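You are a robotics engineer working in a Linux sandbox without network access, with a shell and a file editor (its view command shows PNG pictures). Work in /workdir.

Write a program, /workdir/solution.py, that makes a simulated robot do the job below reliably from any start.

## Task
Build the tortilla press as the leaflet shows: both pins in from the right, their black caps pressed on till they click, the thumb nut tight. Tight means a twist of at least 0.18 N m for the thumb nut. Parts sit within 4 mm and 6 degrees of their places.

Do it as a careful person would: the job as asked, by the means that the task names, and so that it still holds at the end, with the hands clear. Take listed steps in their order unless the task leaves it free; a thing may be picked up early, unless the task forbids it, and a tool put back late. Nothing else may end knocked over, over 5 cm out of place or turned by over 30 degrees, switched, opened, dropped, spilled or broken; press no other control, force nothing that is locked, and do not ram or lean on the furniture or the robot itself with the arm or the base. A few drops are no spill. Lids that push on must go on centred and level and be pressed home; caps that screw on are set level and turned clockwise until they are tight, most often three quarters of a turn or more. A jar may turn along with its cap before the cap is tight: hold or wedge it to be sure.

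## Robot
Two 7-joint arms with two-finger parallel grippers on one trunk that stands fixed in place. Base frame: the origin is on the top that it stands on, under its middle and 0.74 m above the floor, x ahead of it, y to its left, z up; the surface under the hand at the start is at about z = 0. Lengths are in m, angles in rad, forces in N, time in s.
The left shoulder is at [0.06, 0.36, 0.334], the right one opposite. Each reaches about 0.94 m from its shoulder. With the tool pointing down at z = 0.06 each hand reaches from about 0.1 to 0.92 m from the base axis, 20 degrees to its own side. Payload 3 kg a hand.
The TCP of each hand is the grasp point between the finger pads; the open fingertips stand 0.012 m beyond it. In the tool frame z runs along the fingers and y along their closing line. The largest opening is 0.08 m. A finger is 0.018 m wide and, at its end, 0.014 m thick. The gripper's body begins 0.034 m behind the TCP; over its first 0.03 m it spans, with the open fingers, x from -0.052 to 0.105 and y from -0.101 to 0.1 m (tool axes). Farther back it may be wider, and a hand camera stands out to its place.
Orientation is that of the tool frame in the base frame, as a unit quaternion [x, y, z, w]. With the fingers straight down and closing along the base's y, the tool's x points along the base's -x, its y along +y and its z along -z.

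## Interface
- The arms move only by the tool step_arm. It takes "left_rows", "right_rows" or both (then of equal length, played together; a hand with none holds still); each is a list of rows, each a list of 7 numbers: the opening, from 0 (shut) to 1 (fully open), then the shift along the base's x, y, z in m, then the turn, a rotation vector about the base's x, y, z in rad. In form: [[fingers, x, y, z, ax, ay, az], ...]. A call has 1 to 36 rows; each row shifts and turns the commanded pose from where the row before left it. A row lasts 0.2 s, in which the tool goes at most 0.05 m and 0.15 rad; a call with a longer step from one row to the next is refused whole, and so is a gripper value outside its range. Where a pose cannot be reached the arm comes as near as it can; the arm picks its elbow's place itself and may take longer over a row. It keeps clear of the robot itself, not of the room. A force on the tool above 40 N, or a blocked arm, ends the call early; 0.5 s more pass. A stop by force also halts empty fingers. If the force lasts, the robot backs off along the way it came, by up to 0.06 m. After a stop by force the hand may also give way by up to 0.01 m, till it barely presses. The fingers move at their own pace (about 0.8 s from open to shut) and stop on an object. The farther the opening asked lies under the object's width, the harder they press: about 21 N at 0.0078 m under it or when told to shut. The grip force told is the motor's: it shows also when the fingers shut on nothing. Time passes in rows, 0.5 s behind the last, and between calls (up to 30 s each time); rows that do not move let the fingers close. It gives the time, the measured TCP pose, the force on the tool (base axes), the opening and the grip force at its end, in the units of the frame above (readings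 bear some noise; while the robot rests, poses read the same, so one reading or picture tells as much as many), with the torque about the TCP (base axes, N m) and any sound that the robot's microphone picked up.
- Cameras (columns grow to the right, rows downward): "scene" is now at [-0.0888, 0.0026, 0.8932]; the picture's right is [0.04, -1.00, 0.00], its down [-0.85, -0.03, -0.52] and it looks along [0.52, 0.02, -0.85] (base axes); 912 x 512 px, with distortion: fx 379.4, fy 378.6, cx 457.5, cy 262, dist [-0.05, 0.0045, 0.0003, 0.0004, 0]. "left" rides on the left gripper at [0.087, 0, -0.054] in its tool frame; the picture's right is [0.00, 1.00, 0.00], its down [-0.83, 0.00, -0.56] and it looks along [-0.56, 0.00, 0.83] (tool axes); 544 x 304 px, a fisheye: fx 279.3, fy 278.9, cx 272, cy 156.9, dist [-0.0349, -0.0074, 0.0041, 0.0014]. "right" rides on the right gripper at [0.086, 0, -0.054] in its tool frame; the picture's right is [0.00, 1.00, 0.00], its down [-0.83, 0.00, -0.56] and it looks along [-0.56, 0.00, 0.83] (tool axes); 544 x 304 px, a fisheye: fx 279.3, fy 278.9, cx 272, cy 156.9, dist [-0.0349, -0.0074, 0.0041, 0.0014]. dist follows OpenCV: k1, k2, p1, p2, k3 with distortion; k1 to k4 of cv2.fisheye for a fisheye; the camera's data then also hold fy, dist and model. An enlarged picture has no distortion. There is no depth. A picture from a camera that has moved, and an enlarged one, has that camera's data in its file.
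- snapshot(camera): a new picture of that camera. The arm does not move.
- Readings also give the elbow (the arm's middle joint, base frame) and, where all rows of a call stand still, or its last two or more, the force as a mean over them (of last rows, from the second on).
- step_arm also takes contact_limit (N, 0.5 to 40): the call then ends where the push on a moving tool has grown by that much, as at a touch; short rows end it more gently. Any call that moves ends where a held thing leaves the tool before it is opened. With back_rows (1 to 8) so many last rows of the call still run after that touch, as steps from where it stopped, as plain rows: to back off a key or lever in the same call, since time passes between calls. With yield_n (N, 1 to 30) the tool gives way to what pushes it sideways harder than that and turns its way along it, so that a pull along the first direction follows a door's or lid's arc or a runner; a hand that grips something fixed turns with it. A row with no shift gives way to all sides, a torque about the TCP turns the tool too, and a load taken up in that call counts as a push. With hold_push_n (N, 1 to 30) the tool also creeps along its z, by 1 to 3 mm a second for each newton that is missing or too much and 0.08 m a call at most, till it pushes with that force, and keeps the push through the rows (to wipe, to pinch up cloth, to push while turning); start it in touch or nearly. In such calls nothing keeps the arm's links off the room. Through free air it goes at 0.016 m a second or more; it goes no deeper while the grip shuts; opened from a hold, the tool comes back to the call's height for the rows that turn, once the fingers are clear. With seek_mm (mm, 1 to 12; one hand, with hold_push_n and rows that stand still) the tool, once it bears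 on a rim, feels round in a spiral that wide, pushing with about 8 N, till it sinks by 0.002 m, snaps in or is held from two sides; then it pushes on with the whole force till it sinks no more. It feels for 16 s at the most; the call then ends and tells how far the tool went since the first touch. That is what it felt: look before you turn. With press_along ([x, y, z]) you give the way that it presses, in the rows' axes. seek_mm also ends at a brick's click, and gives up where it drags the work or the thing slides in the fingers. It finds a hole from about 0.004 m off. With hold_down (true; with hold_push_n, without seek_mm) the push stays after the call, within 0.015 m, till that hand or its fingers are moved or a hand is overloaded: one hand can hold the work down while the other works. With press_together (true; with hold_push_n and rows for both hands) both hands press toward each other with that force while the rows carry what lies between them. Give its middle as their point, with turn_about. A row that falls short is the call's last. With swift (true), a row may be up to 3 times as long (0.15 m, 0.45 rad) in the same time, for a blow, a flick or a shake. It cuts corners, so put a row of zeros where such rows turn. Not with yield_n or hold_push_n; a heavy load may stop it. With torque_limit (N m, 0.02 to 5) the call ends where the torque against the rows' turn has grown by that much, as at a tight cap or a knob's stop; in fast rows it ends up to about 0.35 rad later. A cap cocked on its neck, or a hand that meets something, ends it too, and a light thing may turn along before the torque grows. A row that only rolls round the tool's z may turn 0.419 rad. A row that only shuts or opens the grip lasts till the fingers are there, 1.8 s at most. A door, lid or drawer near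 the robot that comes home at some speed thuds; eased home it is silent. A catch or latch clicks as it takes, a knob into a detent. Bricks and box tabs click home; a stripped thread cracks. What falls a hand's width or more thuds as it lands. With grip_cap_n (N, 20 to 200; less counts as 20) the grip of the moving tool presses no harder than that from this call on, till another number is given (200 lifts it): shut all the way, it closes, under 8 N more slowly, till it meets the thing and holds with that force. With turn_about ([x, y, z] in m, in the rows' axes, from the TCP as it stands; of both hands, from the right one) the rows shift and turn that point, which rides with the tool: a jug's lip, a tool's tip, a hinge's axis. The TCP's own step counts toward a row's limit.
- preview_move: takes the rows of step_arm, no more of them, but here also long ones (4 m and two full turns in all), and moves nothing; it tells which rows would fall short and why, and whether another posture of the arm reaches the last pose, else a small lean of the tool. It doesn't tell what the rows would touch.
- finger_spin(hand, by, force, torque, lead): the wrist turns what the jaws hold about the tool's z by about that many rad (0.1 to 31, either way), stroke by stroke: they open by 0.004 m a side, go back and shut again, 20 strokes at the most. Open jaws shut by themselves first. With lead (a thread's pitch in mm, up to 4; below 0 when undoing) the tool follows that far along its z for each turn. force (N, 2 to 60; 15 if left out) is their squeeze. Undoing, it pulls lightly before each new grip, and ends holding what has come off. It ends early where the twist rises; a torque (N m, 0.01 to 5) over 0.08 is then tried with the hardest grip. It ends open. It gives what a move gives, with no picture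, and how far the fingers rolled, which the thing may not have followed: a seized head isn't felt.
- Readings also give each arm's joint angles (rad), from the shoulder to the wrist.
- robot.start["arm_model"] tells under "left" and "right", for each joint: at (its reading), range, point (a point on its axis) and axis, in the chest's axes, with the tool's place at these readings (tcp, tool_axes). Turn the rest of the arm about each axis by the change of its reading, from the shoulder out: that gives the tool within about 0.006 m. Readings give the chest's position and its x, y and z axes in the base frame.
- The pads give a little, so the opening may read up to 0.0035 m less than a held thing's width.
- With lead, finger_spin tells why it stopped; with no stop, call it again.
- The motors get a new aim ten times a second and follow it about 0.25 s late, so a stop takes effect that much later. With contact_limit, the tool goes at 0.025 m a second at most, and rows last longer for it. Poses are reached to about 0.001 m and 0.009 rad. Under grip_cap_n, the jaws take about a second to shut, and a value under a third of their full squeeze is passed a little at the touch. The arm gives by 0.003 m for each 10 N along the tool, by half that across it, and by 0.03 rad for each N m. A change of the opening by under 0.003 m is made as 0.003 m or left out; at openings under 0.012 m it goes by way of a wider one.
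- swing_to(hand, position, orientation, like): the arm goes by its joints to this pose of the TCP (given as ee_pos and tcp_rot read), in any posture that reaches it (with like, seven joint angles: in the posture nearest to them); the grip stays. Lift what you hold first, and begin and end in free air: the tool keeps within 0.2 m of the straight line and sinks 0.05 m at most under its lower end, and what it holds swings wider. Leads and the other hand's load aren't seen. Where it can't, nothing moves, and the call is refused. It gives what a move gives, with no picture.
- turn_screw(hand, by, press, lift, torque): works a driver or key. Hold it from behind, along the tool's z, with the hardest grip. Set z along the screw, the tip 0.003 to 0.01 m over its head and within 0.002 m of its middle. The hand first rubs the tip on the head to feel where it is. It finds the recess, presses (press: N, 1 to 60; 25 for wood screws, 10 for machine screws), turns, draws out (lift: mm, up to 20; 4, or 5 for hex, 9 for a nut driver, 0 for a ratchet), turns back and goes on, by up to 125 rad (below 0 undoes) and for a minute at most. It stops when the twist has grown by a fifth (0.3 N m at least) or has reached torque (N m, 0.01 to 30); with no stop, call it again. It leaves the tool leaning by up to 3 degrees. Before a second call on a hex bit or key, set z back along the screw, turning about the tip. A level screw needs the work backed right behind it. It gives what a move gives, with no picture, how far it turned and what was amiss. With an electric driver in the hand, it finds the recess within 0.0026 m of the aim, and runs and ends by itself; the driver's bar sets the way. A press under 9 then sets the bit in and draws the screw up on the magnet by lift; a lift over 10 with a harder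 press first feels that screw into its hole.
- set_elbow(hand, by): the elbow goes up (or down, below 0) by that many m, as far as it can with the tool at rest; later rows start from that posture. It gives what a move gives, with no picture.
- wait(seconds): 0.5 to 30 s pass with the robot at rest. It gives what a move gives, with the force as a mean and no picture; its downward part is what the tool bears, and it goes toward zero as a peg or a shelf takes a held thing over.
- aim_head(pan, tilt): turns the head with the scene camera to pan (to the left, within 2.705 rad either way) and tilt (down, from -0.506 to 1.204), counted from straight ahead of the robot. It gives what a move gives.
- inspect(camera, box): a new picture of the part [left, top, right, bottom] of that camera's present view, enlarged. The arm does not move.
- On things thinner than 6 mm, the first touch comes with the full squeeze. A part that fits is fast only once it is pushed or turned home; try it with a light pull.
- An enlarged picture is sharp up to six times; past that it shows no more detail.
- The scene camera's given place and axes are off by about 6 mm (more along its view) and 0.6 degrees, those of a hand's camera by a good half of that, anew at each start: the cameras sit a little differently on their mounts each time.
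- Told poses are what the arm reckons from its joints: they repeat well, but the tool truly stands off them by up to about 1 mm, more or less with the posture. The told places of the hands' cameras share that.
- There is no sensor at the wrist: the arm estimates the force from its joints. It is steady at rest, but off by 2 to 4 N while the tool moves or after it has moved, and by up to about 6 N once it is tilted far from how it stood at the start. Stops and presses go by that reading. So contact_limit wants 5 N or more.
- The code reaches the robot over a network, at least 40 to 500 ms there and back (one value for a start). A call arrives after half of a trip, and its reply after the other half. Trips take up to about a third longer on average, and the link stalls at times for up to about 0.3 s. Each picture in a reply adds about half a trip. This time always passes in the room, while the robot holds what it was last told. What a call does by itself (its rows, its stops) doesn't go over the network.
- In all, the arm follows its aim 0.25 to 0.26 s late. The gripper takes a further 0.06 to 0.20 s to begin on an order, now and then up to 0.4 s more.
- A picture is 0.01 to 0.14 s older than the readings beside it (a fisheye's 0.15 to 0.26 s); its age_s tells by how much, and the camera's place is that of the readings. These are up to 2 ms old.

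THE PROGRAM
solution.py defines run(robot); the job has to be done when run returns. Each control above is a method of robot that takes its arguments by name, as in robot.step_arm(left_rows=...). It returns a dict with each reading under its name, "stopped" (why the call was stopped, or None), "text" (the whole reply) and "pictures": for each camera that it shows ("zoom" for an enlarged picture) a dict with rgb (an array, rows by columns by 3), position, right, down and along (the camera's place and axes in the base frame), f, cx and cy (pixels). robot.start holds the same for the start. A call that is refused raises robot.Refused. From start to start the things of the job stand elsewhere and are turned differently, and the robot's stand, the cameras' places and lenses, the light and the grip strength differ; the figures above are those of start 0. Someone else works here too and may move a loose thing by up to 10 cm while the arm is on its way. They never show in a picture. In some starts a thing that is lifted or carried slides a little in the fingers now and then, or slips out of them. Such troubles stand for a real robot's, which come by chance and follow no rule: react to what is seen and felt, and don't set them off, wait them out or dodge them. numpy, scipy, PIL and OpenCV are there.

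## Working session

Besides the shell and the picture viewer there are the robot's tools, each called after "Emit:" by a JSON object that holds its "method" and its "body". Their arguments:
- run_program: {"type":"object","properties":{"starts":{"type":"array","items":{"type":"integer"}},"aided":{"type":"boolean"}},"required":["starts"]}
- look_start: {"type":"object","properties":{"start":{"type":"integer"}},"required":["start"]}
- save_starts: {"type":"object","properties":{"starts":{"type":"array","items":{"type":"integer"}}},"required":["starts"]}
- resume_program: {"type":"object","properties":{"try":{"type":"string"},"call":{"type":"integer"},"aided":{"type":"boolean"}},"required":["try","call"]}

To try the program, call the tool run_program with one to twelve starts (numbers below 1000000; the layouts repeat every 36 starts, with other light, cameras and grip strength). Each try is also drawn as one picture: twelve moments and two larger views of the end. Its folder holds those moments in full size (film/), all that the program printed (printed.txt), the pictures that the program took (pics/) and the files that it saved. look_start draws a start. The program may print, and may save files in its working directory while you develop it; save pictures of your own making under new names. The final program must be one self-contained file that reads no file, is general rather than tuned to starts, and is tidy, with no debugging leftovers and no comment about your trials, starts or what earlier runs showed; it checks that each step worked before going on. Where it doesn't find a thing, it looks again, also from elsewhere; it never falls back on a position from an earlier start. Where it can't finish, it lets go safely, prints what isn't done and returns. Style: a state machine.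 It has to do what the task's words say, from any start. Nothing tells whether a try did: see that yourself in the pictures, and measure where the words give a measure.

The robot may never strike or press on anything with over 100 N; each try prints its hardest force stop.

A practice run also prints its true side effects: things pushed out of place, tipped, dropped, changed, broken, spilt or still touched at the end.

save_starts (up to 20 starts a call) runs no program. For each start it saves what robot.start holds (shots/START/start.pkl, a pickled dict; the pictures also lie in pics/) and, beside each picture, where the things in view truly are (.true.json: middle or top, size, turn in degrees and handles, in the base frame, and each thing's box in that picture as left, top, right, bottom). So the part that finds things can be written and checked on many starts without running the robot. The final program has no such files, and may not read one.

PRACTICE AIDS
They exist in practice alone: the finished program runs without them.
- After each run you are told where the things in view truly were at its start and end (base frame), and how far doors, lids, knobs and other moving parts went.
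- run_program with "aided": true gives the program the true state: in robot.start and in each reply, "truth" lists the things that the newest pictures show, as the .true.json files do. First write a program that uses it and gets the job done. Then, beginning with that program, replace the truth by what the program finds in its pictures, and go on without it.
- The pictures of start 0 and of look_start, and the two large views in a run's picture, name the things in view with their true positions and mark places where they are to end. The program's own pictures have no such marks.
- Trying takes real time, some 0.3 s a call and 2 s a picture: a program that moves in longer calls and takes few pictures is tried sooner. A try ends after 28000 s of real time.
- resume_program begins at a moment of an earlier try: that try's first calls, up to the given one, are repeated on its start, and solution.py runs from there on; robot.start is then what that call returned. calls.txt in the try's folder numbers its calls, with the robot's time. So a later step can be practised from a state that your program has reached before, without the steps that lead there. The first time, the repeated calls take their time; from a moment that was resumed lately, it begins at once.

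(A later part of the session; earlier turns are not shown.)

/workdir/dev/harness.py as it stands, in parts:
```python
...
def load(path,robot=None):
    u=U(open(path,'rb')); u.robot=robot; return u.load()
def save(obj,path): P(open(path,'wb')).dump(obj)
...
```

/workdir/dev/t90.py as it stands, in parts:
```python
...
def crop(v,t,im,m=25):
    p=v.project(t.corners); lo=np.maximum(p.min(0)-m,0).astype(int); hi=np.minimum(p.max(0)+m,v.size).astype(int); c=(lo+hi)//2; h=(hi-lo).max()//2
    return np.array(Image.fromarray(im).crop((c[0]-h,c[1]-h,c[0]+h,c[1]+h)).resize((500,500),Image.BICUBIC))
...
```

```bash
cd /workdir && python3 - <<'E'
import json
for s in (129,130,21):
    d=json.load(open(f'shots/{s}/pics/000_scene.true.json'))
    L = d if isinstance(d,list) else d.get('things',d)
    print(s,[ (t.get('name'),t.get('middle'),t.get('turn')) for t in L if 'base' in str(t.get('name')) or 'board' in str(t.get('name'))] if isinstance(L,list) else list(L)[:30])
E
sed -n 3040,3240p solution.py
```

```text
129 [('post board', None, None)]
130 [('pin board', None, None)]
21 [('pin board', None, None)]
        cell.left.withdraw()
        if not self.secured:
            raise Trouble(f'the {self.step.name} does not click')

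    def reach_nut(self):
        """Come over the nut, upright and closing across the lever, with the most room to roll."""
        arm, seat = self.arm, self.world.base.pose @ self.step.seat
        tools = np.array([shifted(seat @ twin @ spin(Y, np.pi), NUT_HOLD * Z) for twin in (np.eye(4), HALF_TURNS[2])])
        arm.grip(NUT_OPENING)
        postures, strains = arm.postures(backed(tools, HOVER), arm.obstacles())
        best = (np.abs(postures[:, 6] - arm.model.middle[6]) + 9 * np.isinf(strains)).argmin()
        arm.travel(postures[best], backed(tools[best], HOVER))
        self.wrench, arm.exits = tools[best], [arm.aim]
        return self.centre_nut if self.secured else self.screw_nut

    def stroke(self, height, start, end):
        """Take hold of the nut, roll it clockwise and let go; gives the twist that the fingers bore at the end."""
        arm, tool = self.arm, backed(self.wrench, height)
        arm.go(tool @ spin(Z, start), settle=0)
        arm.grip(0)
        self.placed = arm.width > NUT.holds[0].width - 3 * MM
        if not self.placed or arm.move(tool @ spin(Z, end), settle=2):
            raise Trouble('the thumb nut has left the fingers')
        twist = arm.twist
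        arm.grip(NUT_OPENING)
        return twist - arm.twist

    def screw_nut(self):
        """Run the nut most of the way down in long strokes."""
        top = min(self.still_to_go(self.seat(self.step)), NUT_TRAVEL)
        for height in np.arange(top, NUT_LEAD, -NUT_LEAD * SWEEP / np.pi):
            self.stroke(height, -SWEEP, SWEEP)
        self.part.pose = self.world.base.pose @ self.step.seat
        return self.tighten_nut

    def tighten_nut(self):
        """Go on in short strokes, by turns to either side, till the nut has borne the twist more than once.
        The strokes end at ever different angles to the nut's flats."""
        twists, resisted = np.zeros(0), 0
        while (twists > SURE_TWIST).sum() < 3 and resisted < 14 and len(twists) < 80:
            end = SWEEP - len(twists) % 2 * 60 * DEG - len(twists) * 11 % 30 * DEG
            twists = np.r_[twists, self.stroke(0, end - (20 if resisted > 1 else 35) * DEG, end)]
            resisted = (twists > NUT_TWIST / 2).sum()
        self.secured = resisted > 2 and (twists.max() > SURE_TWIST or self.spin_nut())
        if self.secured:
            return self.centre_nut
        self.effort += PATIENCE // 5
        if resisted < 5:
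            return self.upend_nut
        raise Trouble('the thumb nut does not get tight')

    def spin_nut(self):
        """Let the wrist try the twist with its hardest grip; tells whether the nut bore it."""
        arm = self.arm
        arm.go(self.wrench)
        stopped = arm.command('finger_spin', hand=arm.name, by=2, force=60, torque=SURE_TWIST)
        arm.aim = arm.pose
        return 'torque asked for' in str(stopped)

    def upend_nut(self):
        """A nut that spins freely has not taken the thread: it is to go on the other way up."""
        self.arm.withdraw()
        self.part.pose, self.placed = self.part.pose @ HALF_TURNS[0], False
        return self.choose

    def centre_nut(self):
        """The lever and its posts have play: set them right by closing on the nut, lengthwise and crosswise."""
        arm = self.arm
        roll = arm.model.solve(self.wrench, arm.posture)[0][0, 6] - arm.model.middle[6]
        for angle in -np.sign(roll) * np.pi / 2, 0:
            arm.go(self.wrench @ spin(Z, angle))
            arm.grip(0)
            arm.grip(NUT_OPENING)
        arm.withdraw()
        return self.verify

    # -------- checking

    def likely_poses(self, step, merit):
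        """Where a part that was put into the press may sit: within the play that it has, or part of the way in."""
        seat = self.seat(step)
        shifts = [0 * X, -2 * seat.way, 2 * seat.way, -4 * seat.way, 3 * X, -3 * X, 3 * Y, -3 * Y]
        if step.name not in self.built:
            proud = [-seat.way * length for length in np.arange(6, seat.run / MM, 3)]
            shifts += sorted(proud, key=lambda shift: merit(shifted(seat.pose, shift * MM)))[-2:]
            depth = self.still_to_go(seat) / MM
            shifts.sort(key=lambda shift: abs(shift @ seat.way + depth) > max(depth / 2, 4.5))
        swung = [seat.pose @ placed(x - 104, 0, 0, turn(Z * yaw * DEG)) @ placed(104, 0, 0)
                 for x in (0, 3, -3) for yaw in np.arange(-6, 6.1, 0.5) if step.kind is LEVER]
        return sorted(swung, key=merit)[:-4:-1] + [shifted(seat.pose, shift * MM) for shift in shifts]

    def confirm_built(self, name, views):
        """Fit a part that should be in its place; gives how well the views show it."""
        step, part = STEPS_BY_NAME[name], self.built.get(name, self.part)
        screen, seat, fits = self.world.solids(part), self.seat(step).pose, []
        for pose in self.likely_poses(step, lambda pose: promise(Thing(part.kind, pose), views, screen)):
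            guess = Thing(part.kind, pose).believe(np.array([1, 1, 0.4]) * MM, np.array([0.4, 0.4, 1.5]) * DEG)
            guess.score = confirm(guess, views, screen, [3, 2, 1.5, 1, 0.7]) - 15 * min(distance(pose, seat), 5 * MM)
            fits.append(guess)
            if guess.score > SURE:
                break
        best = max(fits, key=lambda guess: guess.score)
        part.pose = best.pose if best.score > PLAIN else seat
        return best.score

    def in_place(self):
        step = self.step
        off, askew = step.kind.misfit(self.part.pose, self.seat(step).pose)
        if step.kind is CAP and not self.secured:
            return False
        if step.kind is NUT:
            off = distance(self.part.pose, self.world.base.pose @ step.seat) * self.secured
        return off < SEATED and askew < 4 * DEG if step.kind is not PLATE else off + 0.04 * askew < 2.6 * MM

    def verify(self):
        """See where the part has come to sit; while that leaves a doubt, look from other sides."""
        arm, part, step, views, sightings = self.arm, self.part, self.step, [], [(PLAIN, self.part.pose)]
        for _ in range(3):
            if views:
                arm.stand_to_see(part.position, 0.17 + part.kind.radius, None, 35 * DEG, [part], views)
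            views.append(arm.look(around(part.corners, 35 * MM)))
            pair = [views[-1], witness(self.cell)]
            if register(self.world, pair[:1], pair[1]) < PLAIN:
                return self.find_press
            if step.anchor:
                self.confirm_built(step.anchor, pair)
            sightings.append((self.confirm_built(step.name, pair), part.pose))
            if sightings[-1][0] > PLAIN and self.in_place():
                return self.reach_nut if step.kind is NUT and not self.secured else self.tick_off
        score, part.pose = max(sightings, key=lambda sighting: sighting[0])
        print(f'The {step.name} is not seen in its place')
        if self.secured and (step.kind is CAP or score <= PLAIN):
            return self.tick_off
        if score > PLAIN and step.kind in (*PINS, NUT):
            return self.reach_nut if step.kind is NUT else self.push_pin
        self.placed = False
        return self.choose if score > PLAIN else self.search

    def tick_off(self):
        self.built[self.step.name] = self.part
        self.world.base.riders.append(self.part)
        self.placed = self.secured = False
        self.effort = 0
        return self.choose if len(self.built) < len(STEPS) else self.finish

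    def finish(self):
        self.cell.park()

    # -------- when something has gone wrong

    def recover(self):
        """Get the hands into free air, and go on from what has become of the part."""
        arm, part = self.arm, self.part
        if arm.load and arm.empty:
            arm.load = self.risked = None
            part.pose = shifted(part.pose, Z * (self.world.level_under(part) - part.corners[:, 2].min()))
            self.placed = self.secured or distance(part.pose, self.goal().pose) < self.goal().run + RISE
        if self.risked is not None:
            self.cell.shunned.append(self.risked)
        self.risked = None
        if not arm.load and arm.opening == 0 and not arm.empty:
            arm.grip(arm.width + 8 * MM)
        arm.other.withdraw()
        if arm.load and self.secured:
            self.placed = True
            self.let_go()
        arm.withdraw()
        if self.effort > PATIENCE:
            return self.give_up
        if arm.load:
            self.retries += 1
            return self.carry if self.retries % 3 else self.set_aside
        return self.verify if self.placed else self.search if self.world.surveyed else self.survey_table

    def search(self):
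        """Look for the present part afresh."""
        others = [thing for thing in self.loose() if thing is not self.part]
        if self.part in self.loose():
            seek(self.cell, self.part)
        elif not others:
            hunt(self.cell, [self.step.kind], scene_views(self.cell))
        self.part = next((thing for thing in self.loose() if thing not in others), None)
        if not self.loose():
            self.effort += PATIENCE // 3
            raise Trouble(f'the {self.step.name} is not to be found')
        return self.choose

    def find_press(self):
        print('The press is not where it was')
        for arm in (self.arm.other, self.arm):
            arm.withdraw()
        seek_press(self.cell)
        self.effort += PATIENCE // 12
        return self.carry if self.arm.load else self.verify

    def give_up(self):
        return self.set_aside if self.arm.load else self.finish


def run(robot):
    Job(robot).run()
```

```bash
cd /workdir && grep -i -m8 "base" runs/047_start93/log.txt | cut -c1-250; echo; grep -i -m8 "base" runs/039_start57/log.txt | cut -c1-250; python3 - <<'E'
from PIL import Image
a=Image.open('/workdir/runs/052_start129/film/00_0s.png'); b=Image.open('/workdir/runs/052_start129/film/11_1372s.png')
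print(a.size)
import glob
fs=sorted(glob.glob('/workdir/runs/052_start129/film/*.png'))
W,H=a.size
box=(int(W*0.40),int(H*0.33),int(W*0.62),int(H*0.66))
ims=[Image.open(f).crop(box).resize(((box[2]-box[0])*2,(box[3]-box[1])*2),Image.LANCZOS) for f in fs]
w,h=ims[0].size
o=Image.new('RGB',(w*4,h*3))
for i,im in enumerate(ims): o.paste(im,((i%4)*w,(i//4)*h))
o.save('/workdir/tmp_129.png'); print(o.size)
E
```

```text
(640, 400)
(1120, 792)
```

View /workdir/tmp_129.png

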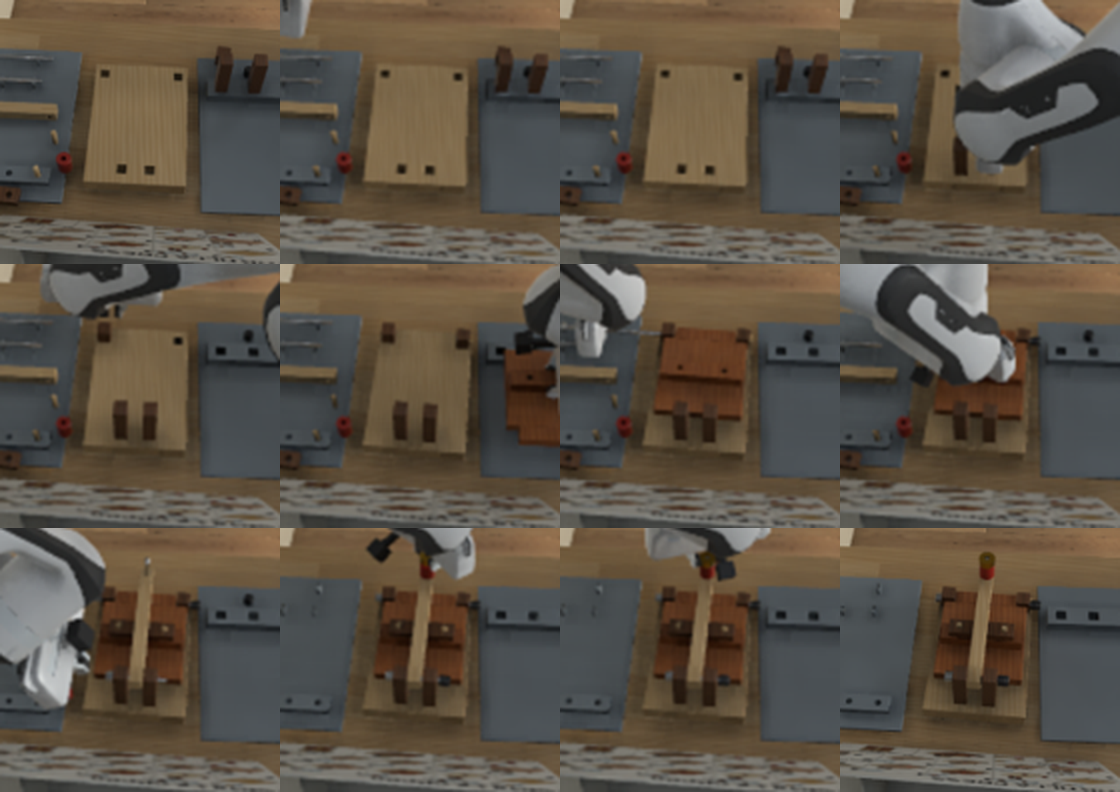

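```bash
cd /workdir && ls runs/047_start93 runs/039_start57; head -30 runs/047_start93/log.txt | cut -c1-200; grep -n "SURE_TWIST\b.*=\|NUT_TWIST.*=" solution.py; python3 - <<'E'
import json
d=json.load(open('/workdir/shots/129/pics/000_scene.true.json'))
print(json.dumps(d)[:1500])
E
```

```text
runs/039_start57:
calls.txt
ck
film
film.png
fits
log.txt
ov
printed.txt
solution.py

runs/047_start93:
calls.txt
ck
film
film.png
fits
log.txt
ov
pics
printed.txt
solution.py
== #0 survey_table [left tall post] real 0 cpu 0
  #1 t2 r swing_to  -> [ 419.8 -360.4  419.5] F[-0.4  0.  -0.4] w79.9 
  #3 t6 l swing_to  -> [419.7 359.5 419.9] F[ 0.6 -0.4  0.2] w79.9 
   find 2s leaflet 0.70 [291  32   0]  
  #14 t20 l swing_to  -> [479.5 197.3 337.2] F[0.2 1.1 2.6] w79.9 
  #23 t29 l swing_to  -> [460.5 177.7 338.1] F[-0.5 -0.5  0.2] w79.9 
  #32 t38 l swing_to  -> [419.8 360.5 419.6] F[1.1 1.  0.4] w79.9 
  #34 t43 r swing_to  -> [ 479.8 -143.5  338.5] F[ 0.  -0.6 -0.6] w79.9 
  #43 t53 r swing_to  -> [ 459.7 -123.5  338.3] F[ 2.   0.  -0.7] w79.9 
  #52 t62 r swing_to  -> [ 419.4 -360.3  420. ] F[-0.4  0.5 -0.7] w79.9 
   find 32s pin board 0.85 [491 284   0] | post board 0.76 [ 490 -216    0]  
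   find 166s long pin 0.91 [621 288  23] | short pin 0.92 [565 256  23] | tall post 1.15 [ 570 -184   67] | tall post 1.13 [ 568 -124   67] | plate 0.84 [ 393 -359   16] | lever 0.91 [501 290  17] | b
== #53 choose [left tall post] real 304 cpu 68
   plan tall post [ 568.2 -123.7   66.9] 3s right 0.3 g 0.0 (1, 1, 0, 0) pick 0.1/0 place 0.2/0  
== #53 approach [left tall post] real 307 cpu 69
  #54 t96 r 1r [0. 0. 0.]  -> [ 420.4 -360.3  419.7] F[-0.9  0.5 -0.5] w37.8 
  #55 t98 r swing_to  -> [ 568.3 -123.8  154.4] F[0.8 1.1 1.3] w37.8 
   resight tall post True 0.96 d [0.4 0.1 0.1] [ 0.   0.  -0.6] at [ 568.6 -123.6   67. ] [ 0. -0.  1.]
  #58 t102 r 5r [  0.4   0.1 -29.9]  -> [ 568.4 -123.8  124.3] F[0.4 0.9 1.8] w37.8 
   resight tall post True 0.97 d [-0.1 -0.1  0.1] [-0.   0.  -0.1] at [ 568.5 -123.7   67.1] [ 0. -0.  1.]
== #59 grasp [left tall post] real 335 cpu 70
  #60 t106 r 4r [ -0.1  -0.2 -29.9] {'contact_limit': 8} -> [ 568.5 -123.8   94.8] F[-0.2  0.3  0.3] w37.8 
  #61 t107 r 1r [0. 0. 0.]  -> [ 568.5 -123.8   94.8] F[-0.3  0.5  0.3] w21.6 G32 
  #62 t110 r 7r [ 0.  0. 62.]  -> [ 568.5 -123.9  156.6] F[-0.3  0.9 -0.3] w21.6 G32 
== #62 carry [left tall post] real 342 cpu 70
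   load True 0.89 d [-0.1 -0.5 -0.3] [-0.5 -0.1  0.2]
  #64 t112 r swing_to  -> [381.9  47.8 162.7] F[ 0.7  1.  -0.2] w21.6 G32 
== #65 line_up [left tall post] real 352 cpu 70
   load True 0.86 d [-0.1 -0.  -0.3] [ 0.  -0.1  0. ]
   register 0.81 113/129 32/46 d [-0.1 -0.1  0.1] [-0.  0. -0.] at [480.1  23.6   0.2] head [-0.2 -0.1 -0. ]
2664:NUT_TWIST = 0.18
2665:SURE_TWIST = NUT_TWIST + 0.025
{"time_s": 0.0, "things": [{"name": "short post", "centre": [0.631, -0.127, 0.029], "size": [0.024, 0.026, 0.046], "yaw": -9.0, "tilt": 0, "foot_top_z": [0.006, 0.052], "box": [517, 192, 530, 207]}, {"name": "tall post", "centre": [0.569, -0.183, 0.058], "size": [0.022, 0.026, 0.1], "yaw": 91.0, "tilt": 0, "foot_top_z": [0.008, 0.108], "box": [541, 198, 556, 226]}, {"name": "short post", "centre": [0.577, -0.365, 0.023], "size": [0.024, 0.026, 0.046], "yaw": -4.0, "tilt": 0, "foot_top_z": [0.0, 0.046], "box": [609, 215, 623, 232]}, {"name": "tall post", "centre": [0.568, -0.123, 0.058], "size": [0.022, 0.026, 0.1], "yaw": 91.0, "tilt": 0, "foot_top_z": [0.008, 0.108], "box": [517, 198, 531, 226]}, {"name": "press plate", "centre": [0.393, -0.359, 0.026], "size": [0.15, 0.18, 0.042], "yaw": 100.0, "tilt": 3, "foot_top_z": [0.0, 0.053], "box": [583, 253, 665, 327]}, {"name": "dowel", "centre": [0.37, 0.189, 0.025], "size": [0.01, 0.01, 0.036], "yaw": 90.0, "tilt": 0, "foot_top_z": [0.007, 0.043], "box": [389, 277, 394, 286]}, {"name": "dowel", "centre": [0.442, 0.169, 0.024], "size": [0.01, 0.01, 0.036], "yaw": -155.0, "tilt": 0, "foot_top_z": [0.006, 0.042], "box": [401, 252, 406, 263]}, {"name": "pressure block", "centre": [0.331, 0.27, 0.013], "size": [0.11, 0.028, 0.014], "yaw": -93.0, "tilt": 0, "foot_top_z": [0.006, 0.02], "box": [331, 289, 380, 307]}, {"name": "press lever",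 "centre": [0.5, 0.29, 0.038], "size": [0.022, 0.233, 0.063], "yaw": 180.0, "tilt": 0, "foot_top_z
```

```bash
cd /workdir && python3 - <<'E'
import numpy as np, glob
from PIL import Image, ImageDraw
ref=np.array([[582,92],[382,1],[582,-44],[382,48],[504,23],[488,-15],[488,61],[488,23],[486,25],[588,24],[582,23],[382,25],[588,24],[582,-67],[382,-20]],float)
got=np.array([[582,84],[378,1],[577,-52],[380,48],[501,18],[484,-19],[487,57],[486,19],[483,21],[585,15],[579,15],[380,24],[586,16],[575,-75],[378,-20]],float)
a,b=ref[:4],got[:4]
u,s,vt=np.linalg.svd((a-a.mean(0)).T@(b-b.mean(0))); R=(u@vt).T
res=got-((ref-a.mean(0))@R.T+b.mean(0))
print('turn',np.degrees(np.arctan2(R[1,0],R[0,0])).round(2),'shift',(b.mean(0)-a.mean(0)),'max residual mm',np.linalg.norm(res,axis=1).max().round(2))
ims=[]
for d in sorted(glob.glob('runs/05[12]_start*')):
    f=sorted(glob.glob(d+'/film/*.png'))[-1]
    im=Image.open(f); W,H=im.size
    im=im.crop((int(W*.28),int(H*.24),int(W*.72),int(H*.72))).resize((394,269),Image.LANCZOS)
    ImageDraw.Draw(im).text((4,4),d[-3:],fill=(255,255,0)); ims.append(im)
o=Image.new('RGB',(394*4,269*4))
for i,im in enumerate(ims): o.paste(im,((i%4)*394,(i//4)*269))
o.save('tmp_ends.png')
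E
for d in runs/05[12]_start*; do echo "== $d: $(cat $d/printed.txt | cut -c1-110 | tr '\n' '|')"; done; cmp solution.py runs/052_start132/solution.py && cmp solution.py runs/051_start117/solution.py && echo unchanged; grep -n "open(\|pickle\|truth\|import " solution.py; grep -n "Not done" -B12 -A3 solution.py
```

```text
turn -2.25 shift [-2.75 -4.  ] max residual mm 1.13
== runs/051_start117: Trouble: the right hand fell short: stopped in row 5 (right hand): the held thing left the tool; the commanded|
== runs/051_start118: 
== runs/051_start119: 
== runs/051_start120: Trouble: the fingers did not get hold of the left short post|
== runs/051_start121: 
== runs/051_start122: 
== runs/051_start123: 
== runs/051_start124: Trouble: the thumb nut is not where it was|
== runs/052_start125: Trouble: the left hand fell short: stopped in row 5 (left hand): the held thing left the tool; the commanded p|
== runs/052_start126: Trouble: the right short post is not where it was|
== runs/052_start127: Trouble: the right arm was stopped on its way: stopped (right hand): the held thing left the tool; the command|
== runs/052_start128: Trouble: the red grip is not where it was|Trouble: the left arm was stopped on its way: stopped (left hand): the held thing left the tool; the commanded|
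== runs/052_start129: Trouble: the right hand fell short: None|Trouble: the right arm was stopped on its way: stopped (right hand): the held thing left the tool; the command|
== runs/052_start130: 
== runs/052_start131: Trouble: the right arm was stopped on its way: stopped (right hand): the held thing left the tool; the command|Trouble: the right hand fell short: stopped in row 4 (right hand): the held thing left the tool; the commanded|
== runs/052_start132: Trouble: the short pin does not go in|
unchanged
7:import itertools
8:from collections import Counter, namedtuple
9:from functools import cache, cached_property, partial
11:import cv2
12:import numpy as np
13:from scipy.sparse.csgraph import dijkstra
14:from scipy.spatial import cKDTree
15:from scipy.spatial.transform import Rotation
2681-    def __init__(self, robot):
2682-        self.cell = Cell(robot)
2683-        self.world, self.arm = self.cell.world, self.cell.right
2684-        self.built, self.effort, self.retries = {}, 0, 0
2685-        self.part = self.plan = self.seen = self.bracing = self.beside = self.wrench = self.risked = None
2686-        self.direct = self.placed = self.secured = False
2687-
2688-    def run(self):
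2689-        state = self.survey_table
2690-        while state:
2691-            state = self.advance(state)
2692-        if len(self.built) < len(STEPS):
2693:            print('Not done:', ', '.join(step.name for step in STEPS[len(self.built):]))
2694-
2695-    def advance(self, state):
2696-        self.effort += 1
```

View /workdir/tmp_ends.png

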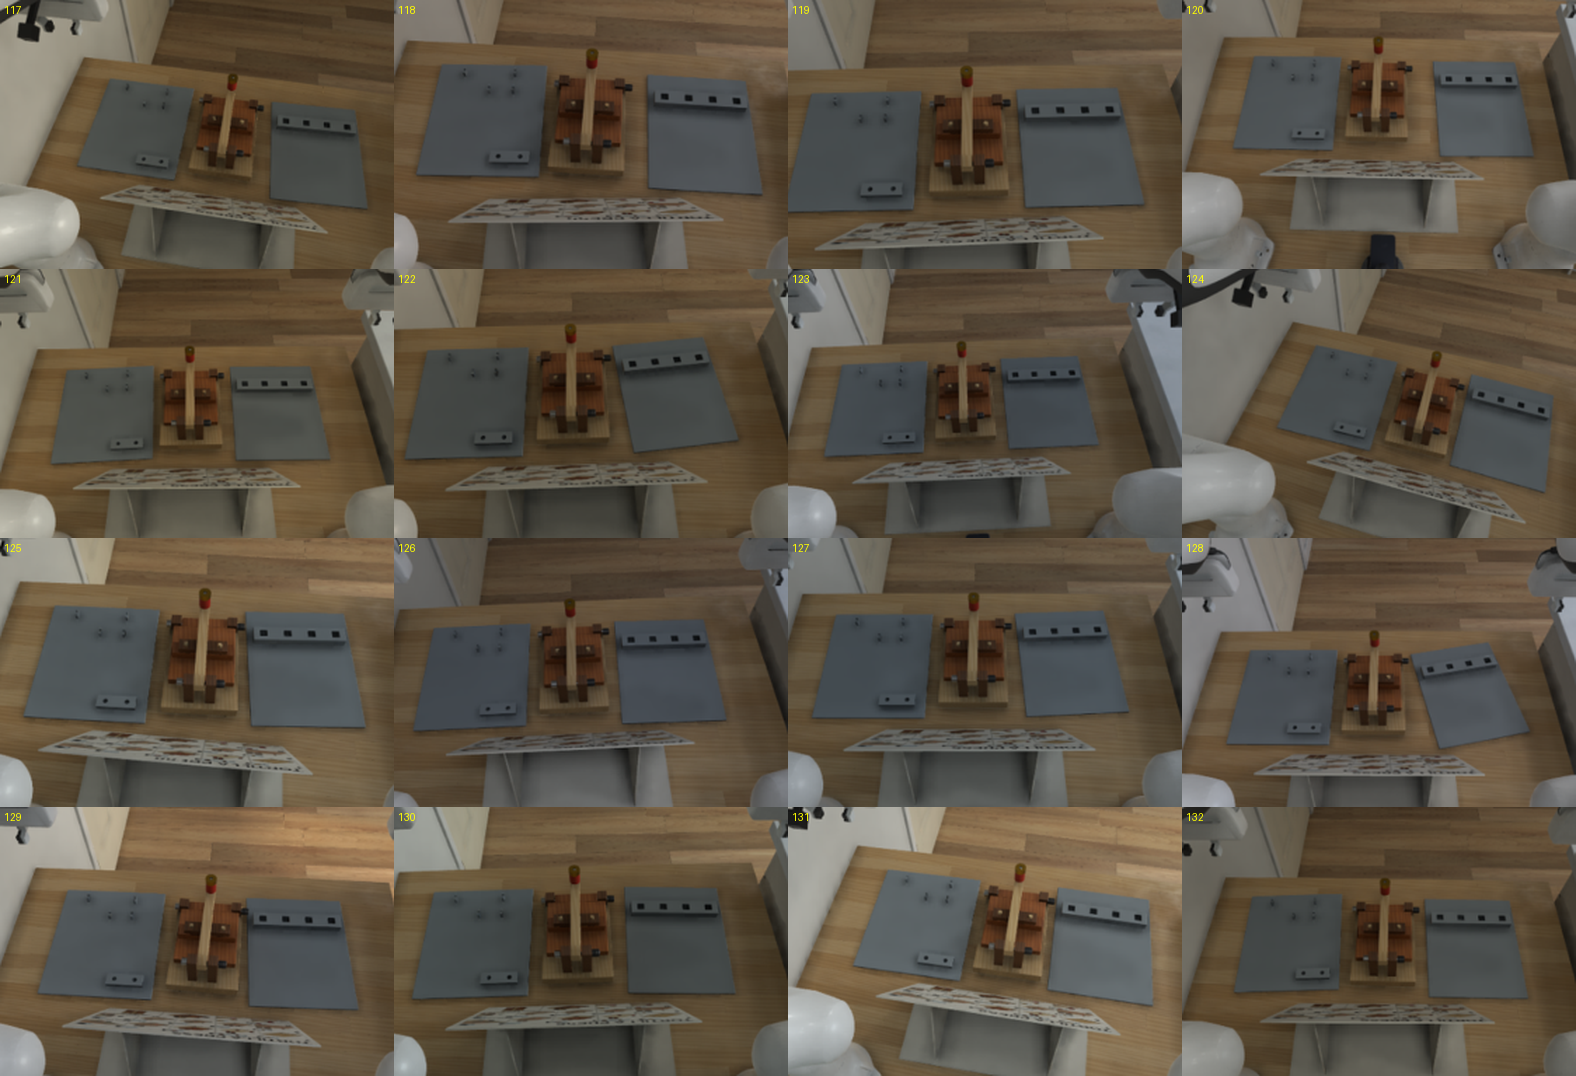

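```bash
cd /workdir && sed -n 1,6p solution.py; grep -n -i "right" solution.py | grep -i "leaflet\|pin\|from the" | head; ls start0/pics; ls *.png | tr '\n' ' ' | cut -c1-1500; echo; ls -t notes* NOTES* 2>/dev/null; grep -n "^STEPS" -A32 solution.py | cut -c1-170
```

```text
"""Build the tortilla press of the leaflet.

Every part has a geometric model. The parts are found, and their poses refined, by laying the models' edges on those
in the pictures of the three cameras. Grasps, regrasps and ways are planned against the same models. The state machine
`Job` takes the leaflet's steps in order, checks each by sight and by feel, and looks again when something is amiss.
"""
000_left.json
000_left.png
000_right.json
000_right.png
000_scene.json
000_scene.png
tmp_129.png tmp_ends.png 

572:STEPS = [
573-    step('left tall post', TALL_POST, placed(-98, 23.5, 73), -Z, 18),
574-    step('right tall post', TALL_POST, placed(-98, -23.5, 73), -Z, 18),
575-    step('left short post', SHORT_POST, placed(102.3, 68, 46), -Z, 18),
576-    step('right short post', SHORT_POST, placed(102.3, -68, 46), -Z, 18),
577-    step('plate', PLATE, placed(24.3, 0, 42), -Z, 28, 3.5),
578-    step('long pin', LONG_PIN, placed(102.3, -1, 42, HEAD_LEFT), -Y, 174, 90, 'left short post'),
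579-    step('cap of the long pin', CAP, placed(102.3, -91, 42, HEAD_LEFT.T), Y, 13, 0, 'long pin'),
580-    step('left dowel', DOWEL, placed(8, 38, 74), -Z, 18, 0, 'plate'),
581-    step('right dowel', DOWEL, placed(8, -38, 74), -Z, 18, 0, 'plate'),
582-    step('pressure block', BLOCK, placed(8, 0, 81), -Z, 18, 0, 'plate'),
583-    step('lever', LEVER, placed(6.1, 0, 99), -Z, 26),
584-    step('short pin', SHORT_PIN, placed(-98, -1.5, 99.5, HEAD_LEFT), -Y, 84, 37, 'left tall post'),
585-    step('cap of the short pin', CAP, placed(-98, -46.5, 99.5, HEAD_LEFT.T), Y, 13, 0, 'short pin'),
586-    step('red grip', GRIP, placed(108.8, 0, 125), -Z, 41, 34, 'lever'),
587-    step('thumb nut', NUT, placed(108.8, 0, 146), -Z, 11, 8.5, 'red grip'),
588-]
589:STEPS_BY_NAME = {step.name: step for step in STEPS}
590-
591-
592-# ---------------------------------------------------------------- fitting models to pictures
593-
594-class Estimate:
595-    """A pose that a fit may adjust, with what was believed about it beforehand."""
596-
597-    def __init__(self, pose=None, shape=None, shift=1.0, rotation=1.0):
598-        self.pose = np.eye(4) if pose is None else pose
599-        self.shape, self.riders = shape, []
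600-        self.believe(shift, rotation)
601-
602-    def believe(self, shift, rotation, axes=np.eye(3)):
603-        """Take the present pose as known within these spreads along and about the axes."""
604-        scaled = np.kron(np.eye(2), axes) / np.r_[np.broadcast_to(shift, 3), np.broadcast_to(rotation, 3)]
605-        self.prior, self.info = self.pose, scaled @ scaled.T
606-        return self
607-
608-    def move_to(self, pose):
609-        """Give it a new pose, and take along what rides on it."""
610-        for rider in self.riders:
611-            rider.pose = pose @ inverse(self.pose) @ rider.pose
612-        self.pose = pose
613-
614-    @property
615-    def position(self):
616-        return self.pose[:3, 3]
617-
618-    @property
619-    def solids(self):
620-        return self.shape.solids.moved(self.pose)
621-
```

View /workdir/start0/pics/000_scene.png

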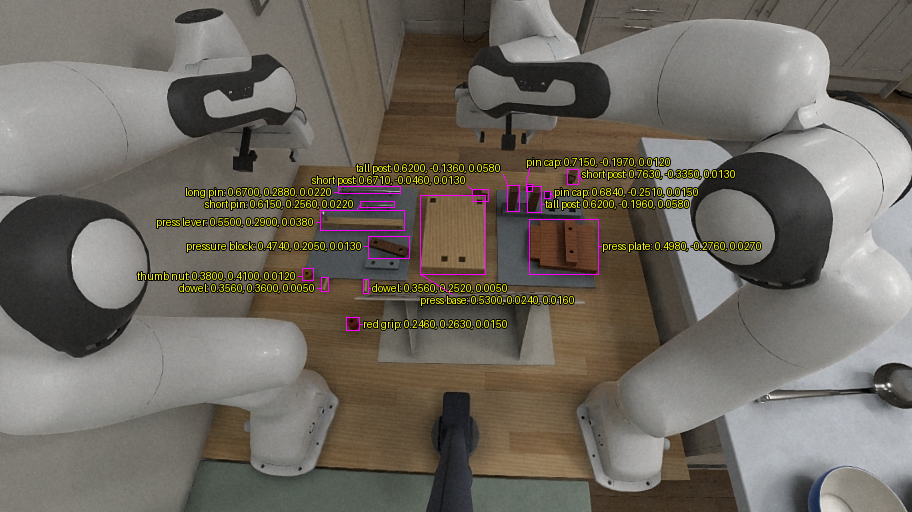

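```bash
cd /workdir; find . -iname "*leaf*" | head -20
```

```text
./v/leaf2.png
./v/leaf1.png
./v/leaf0.png
```

View /workdir/v/leaf1.png

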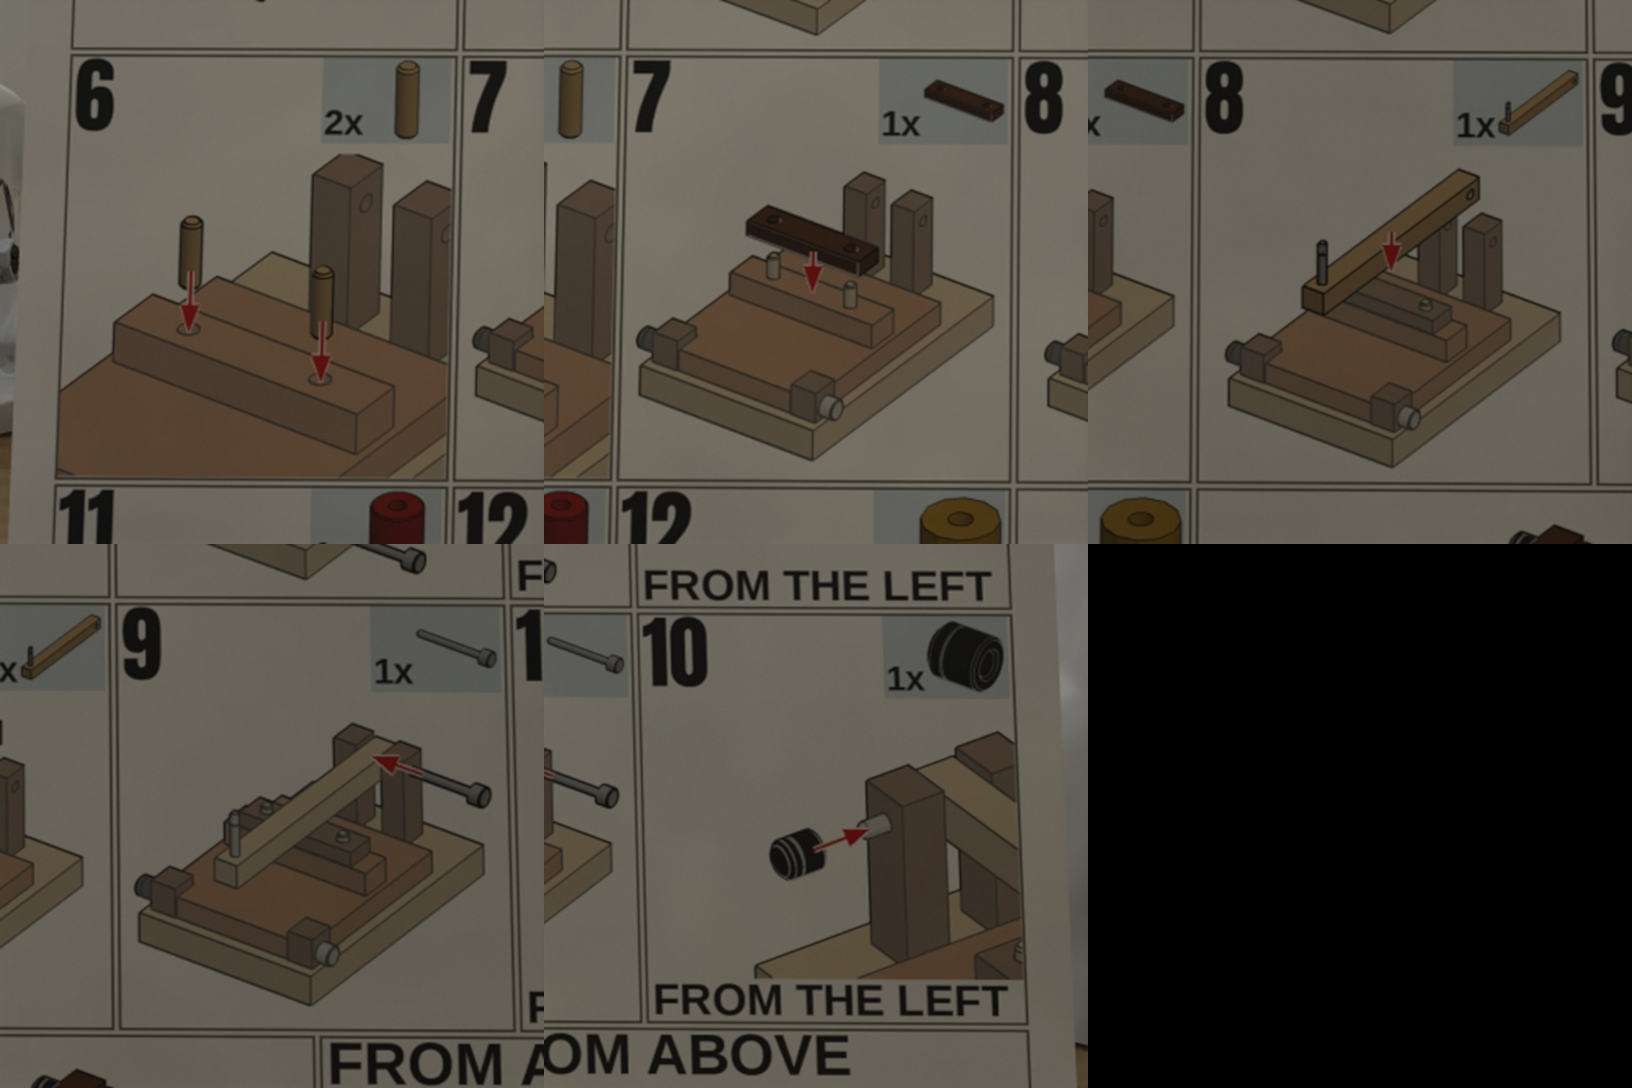

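View /workdir/v/leaf2.png

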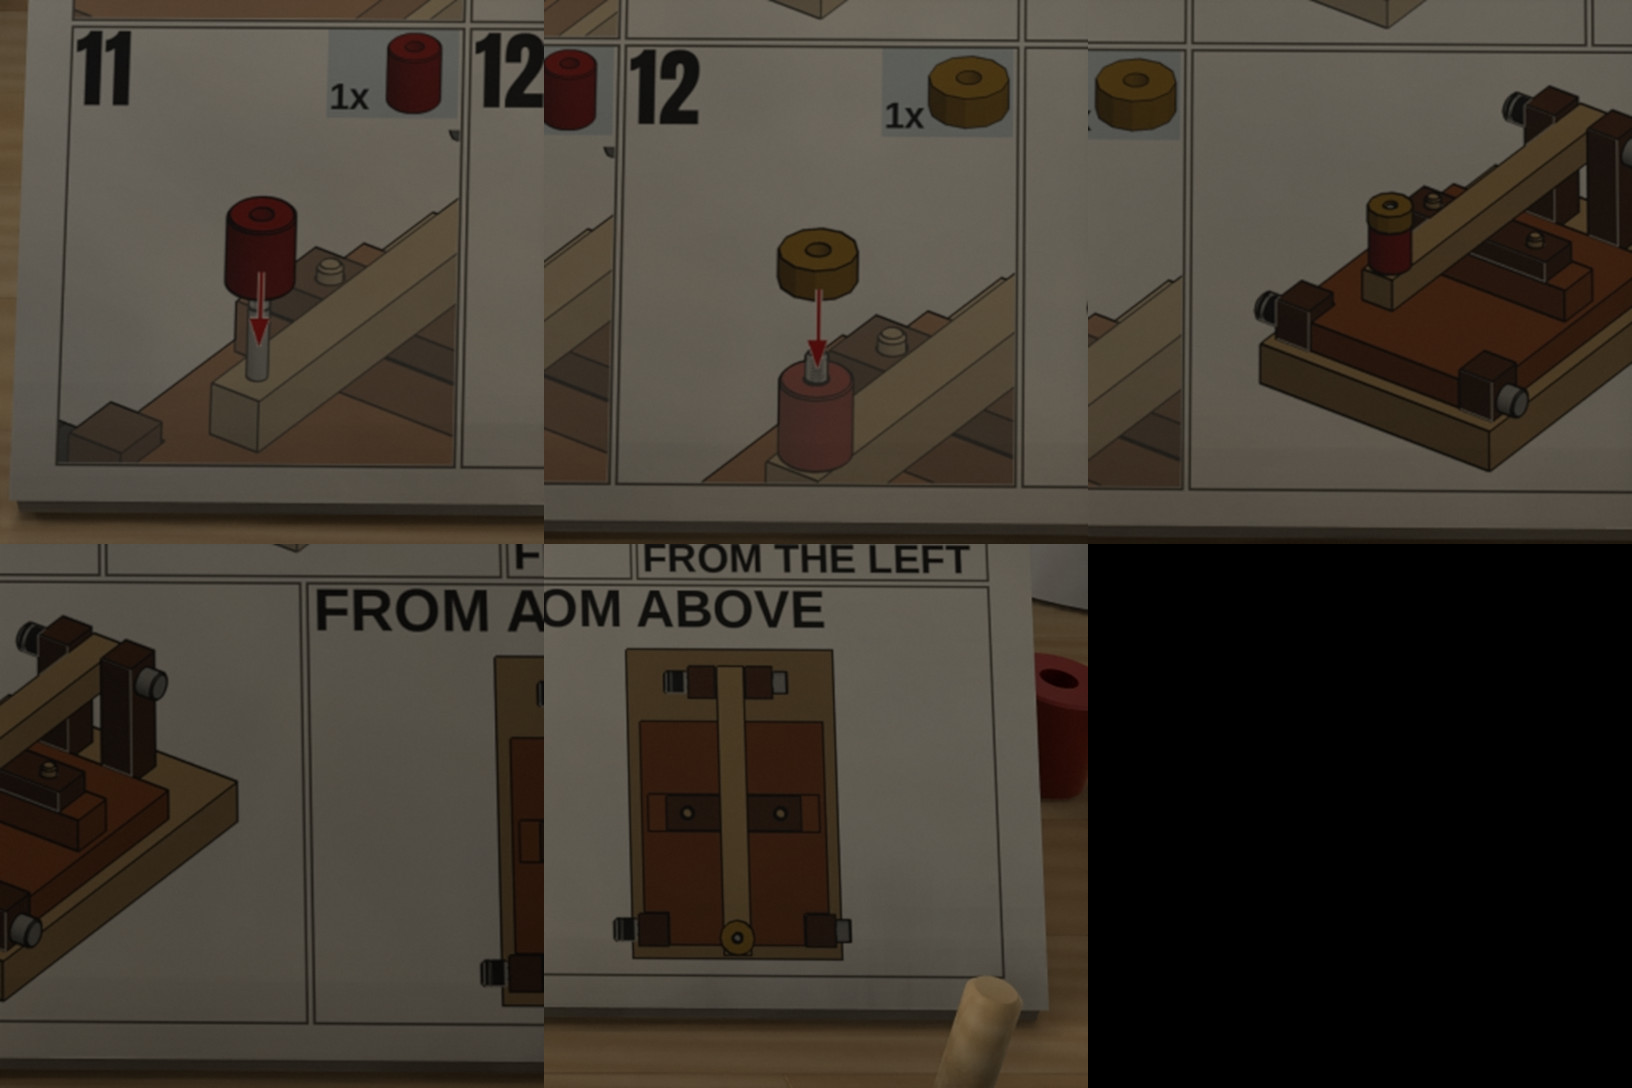

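View /workdir/v/leaf0.png

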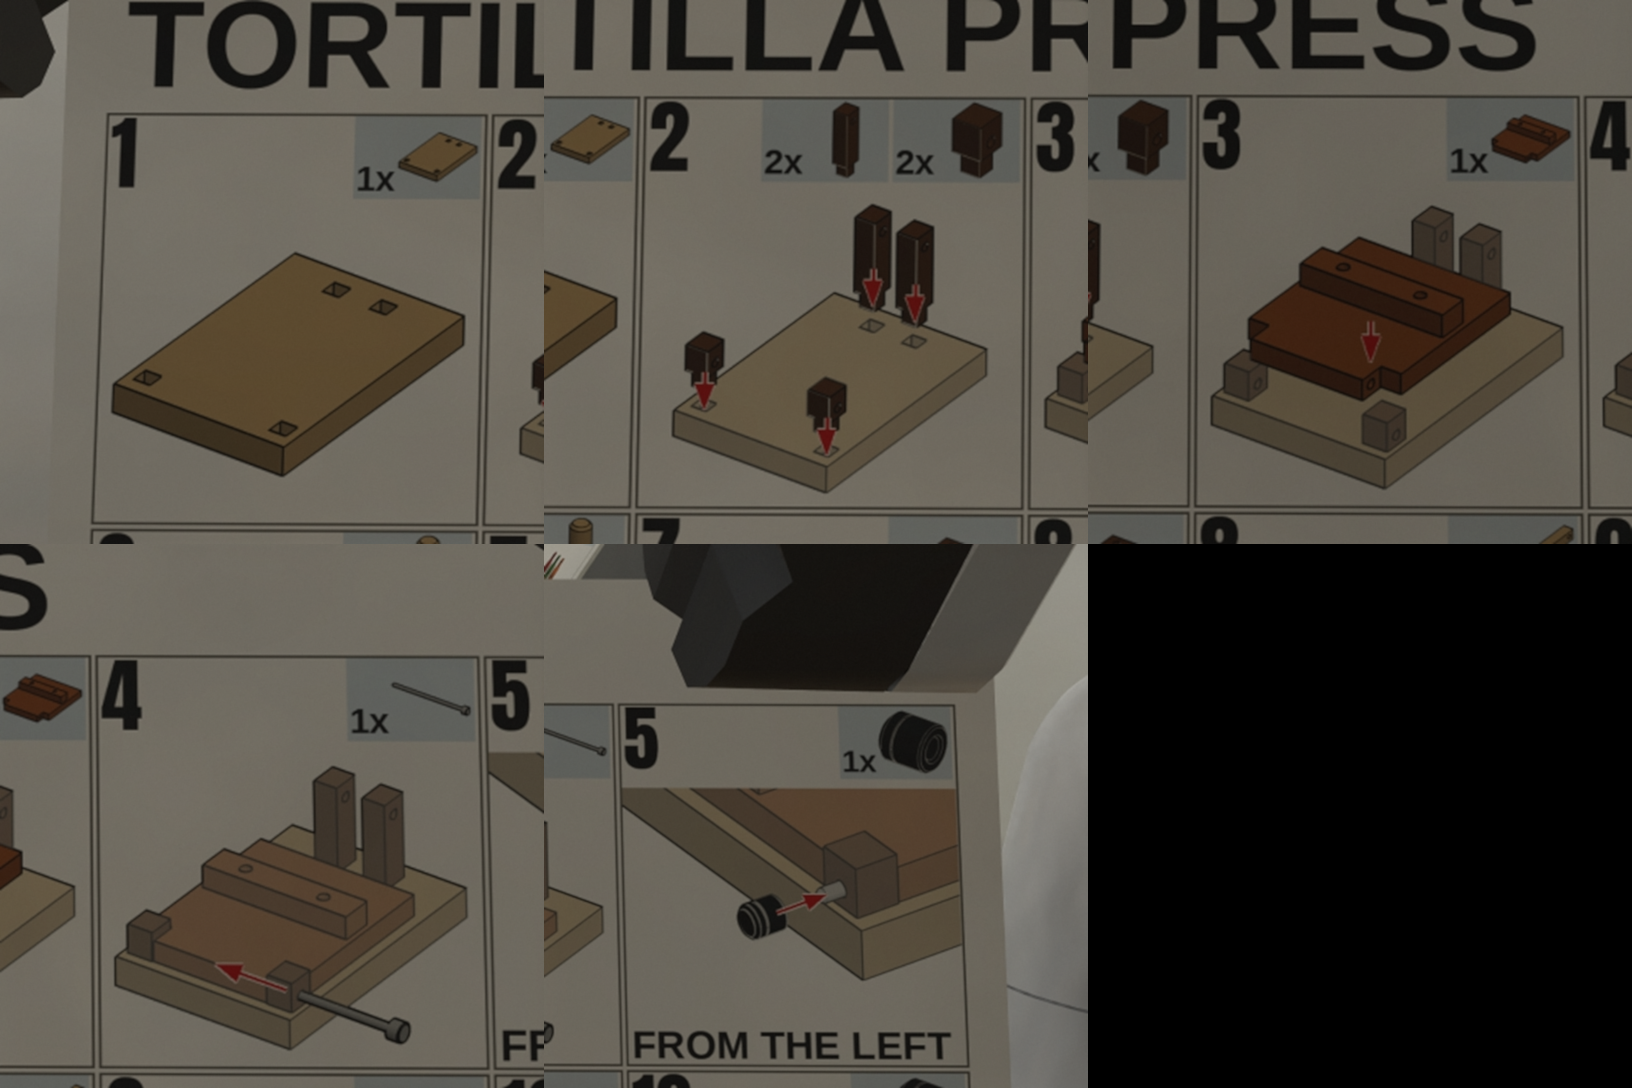

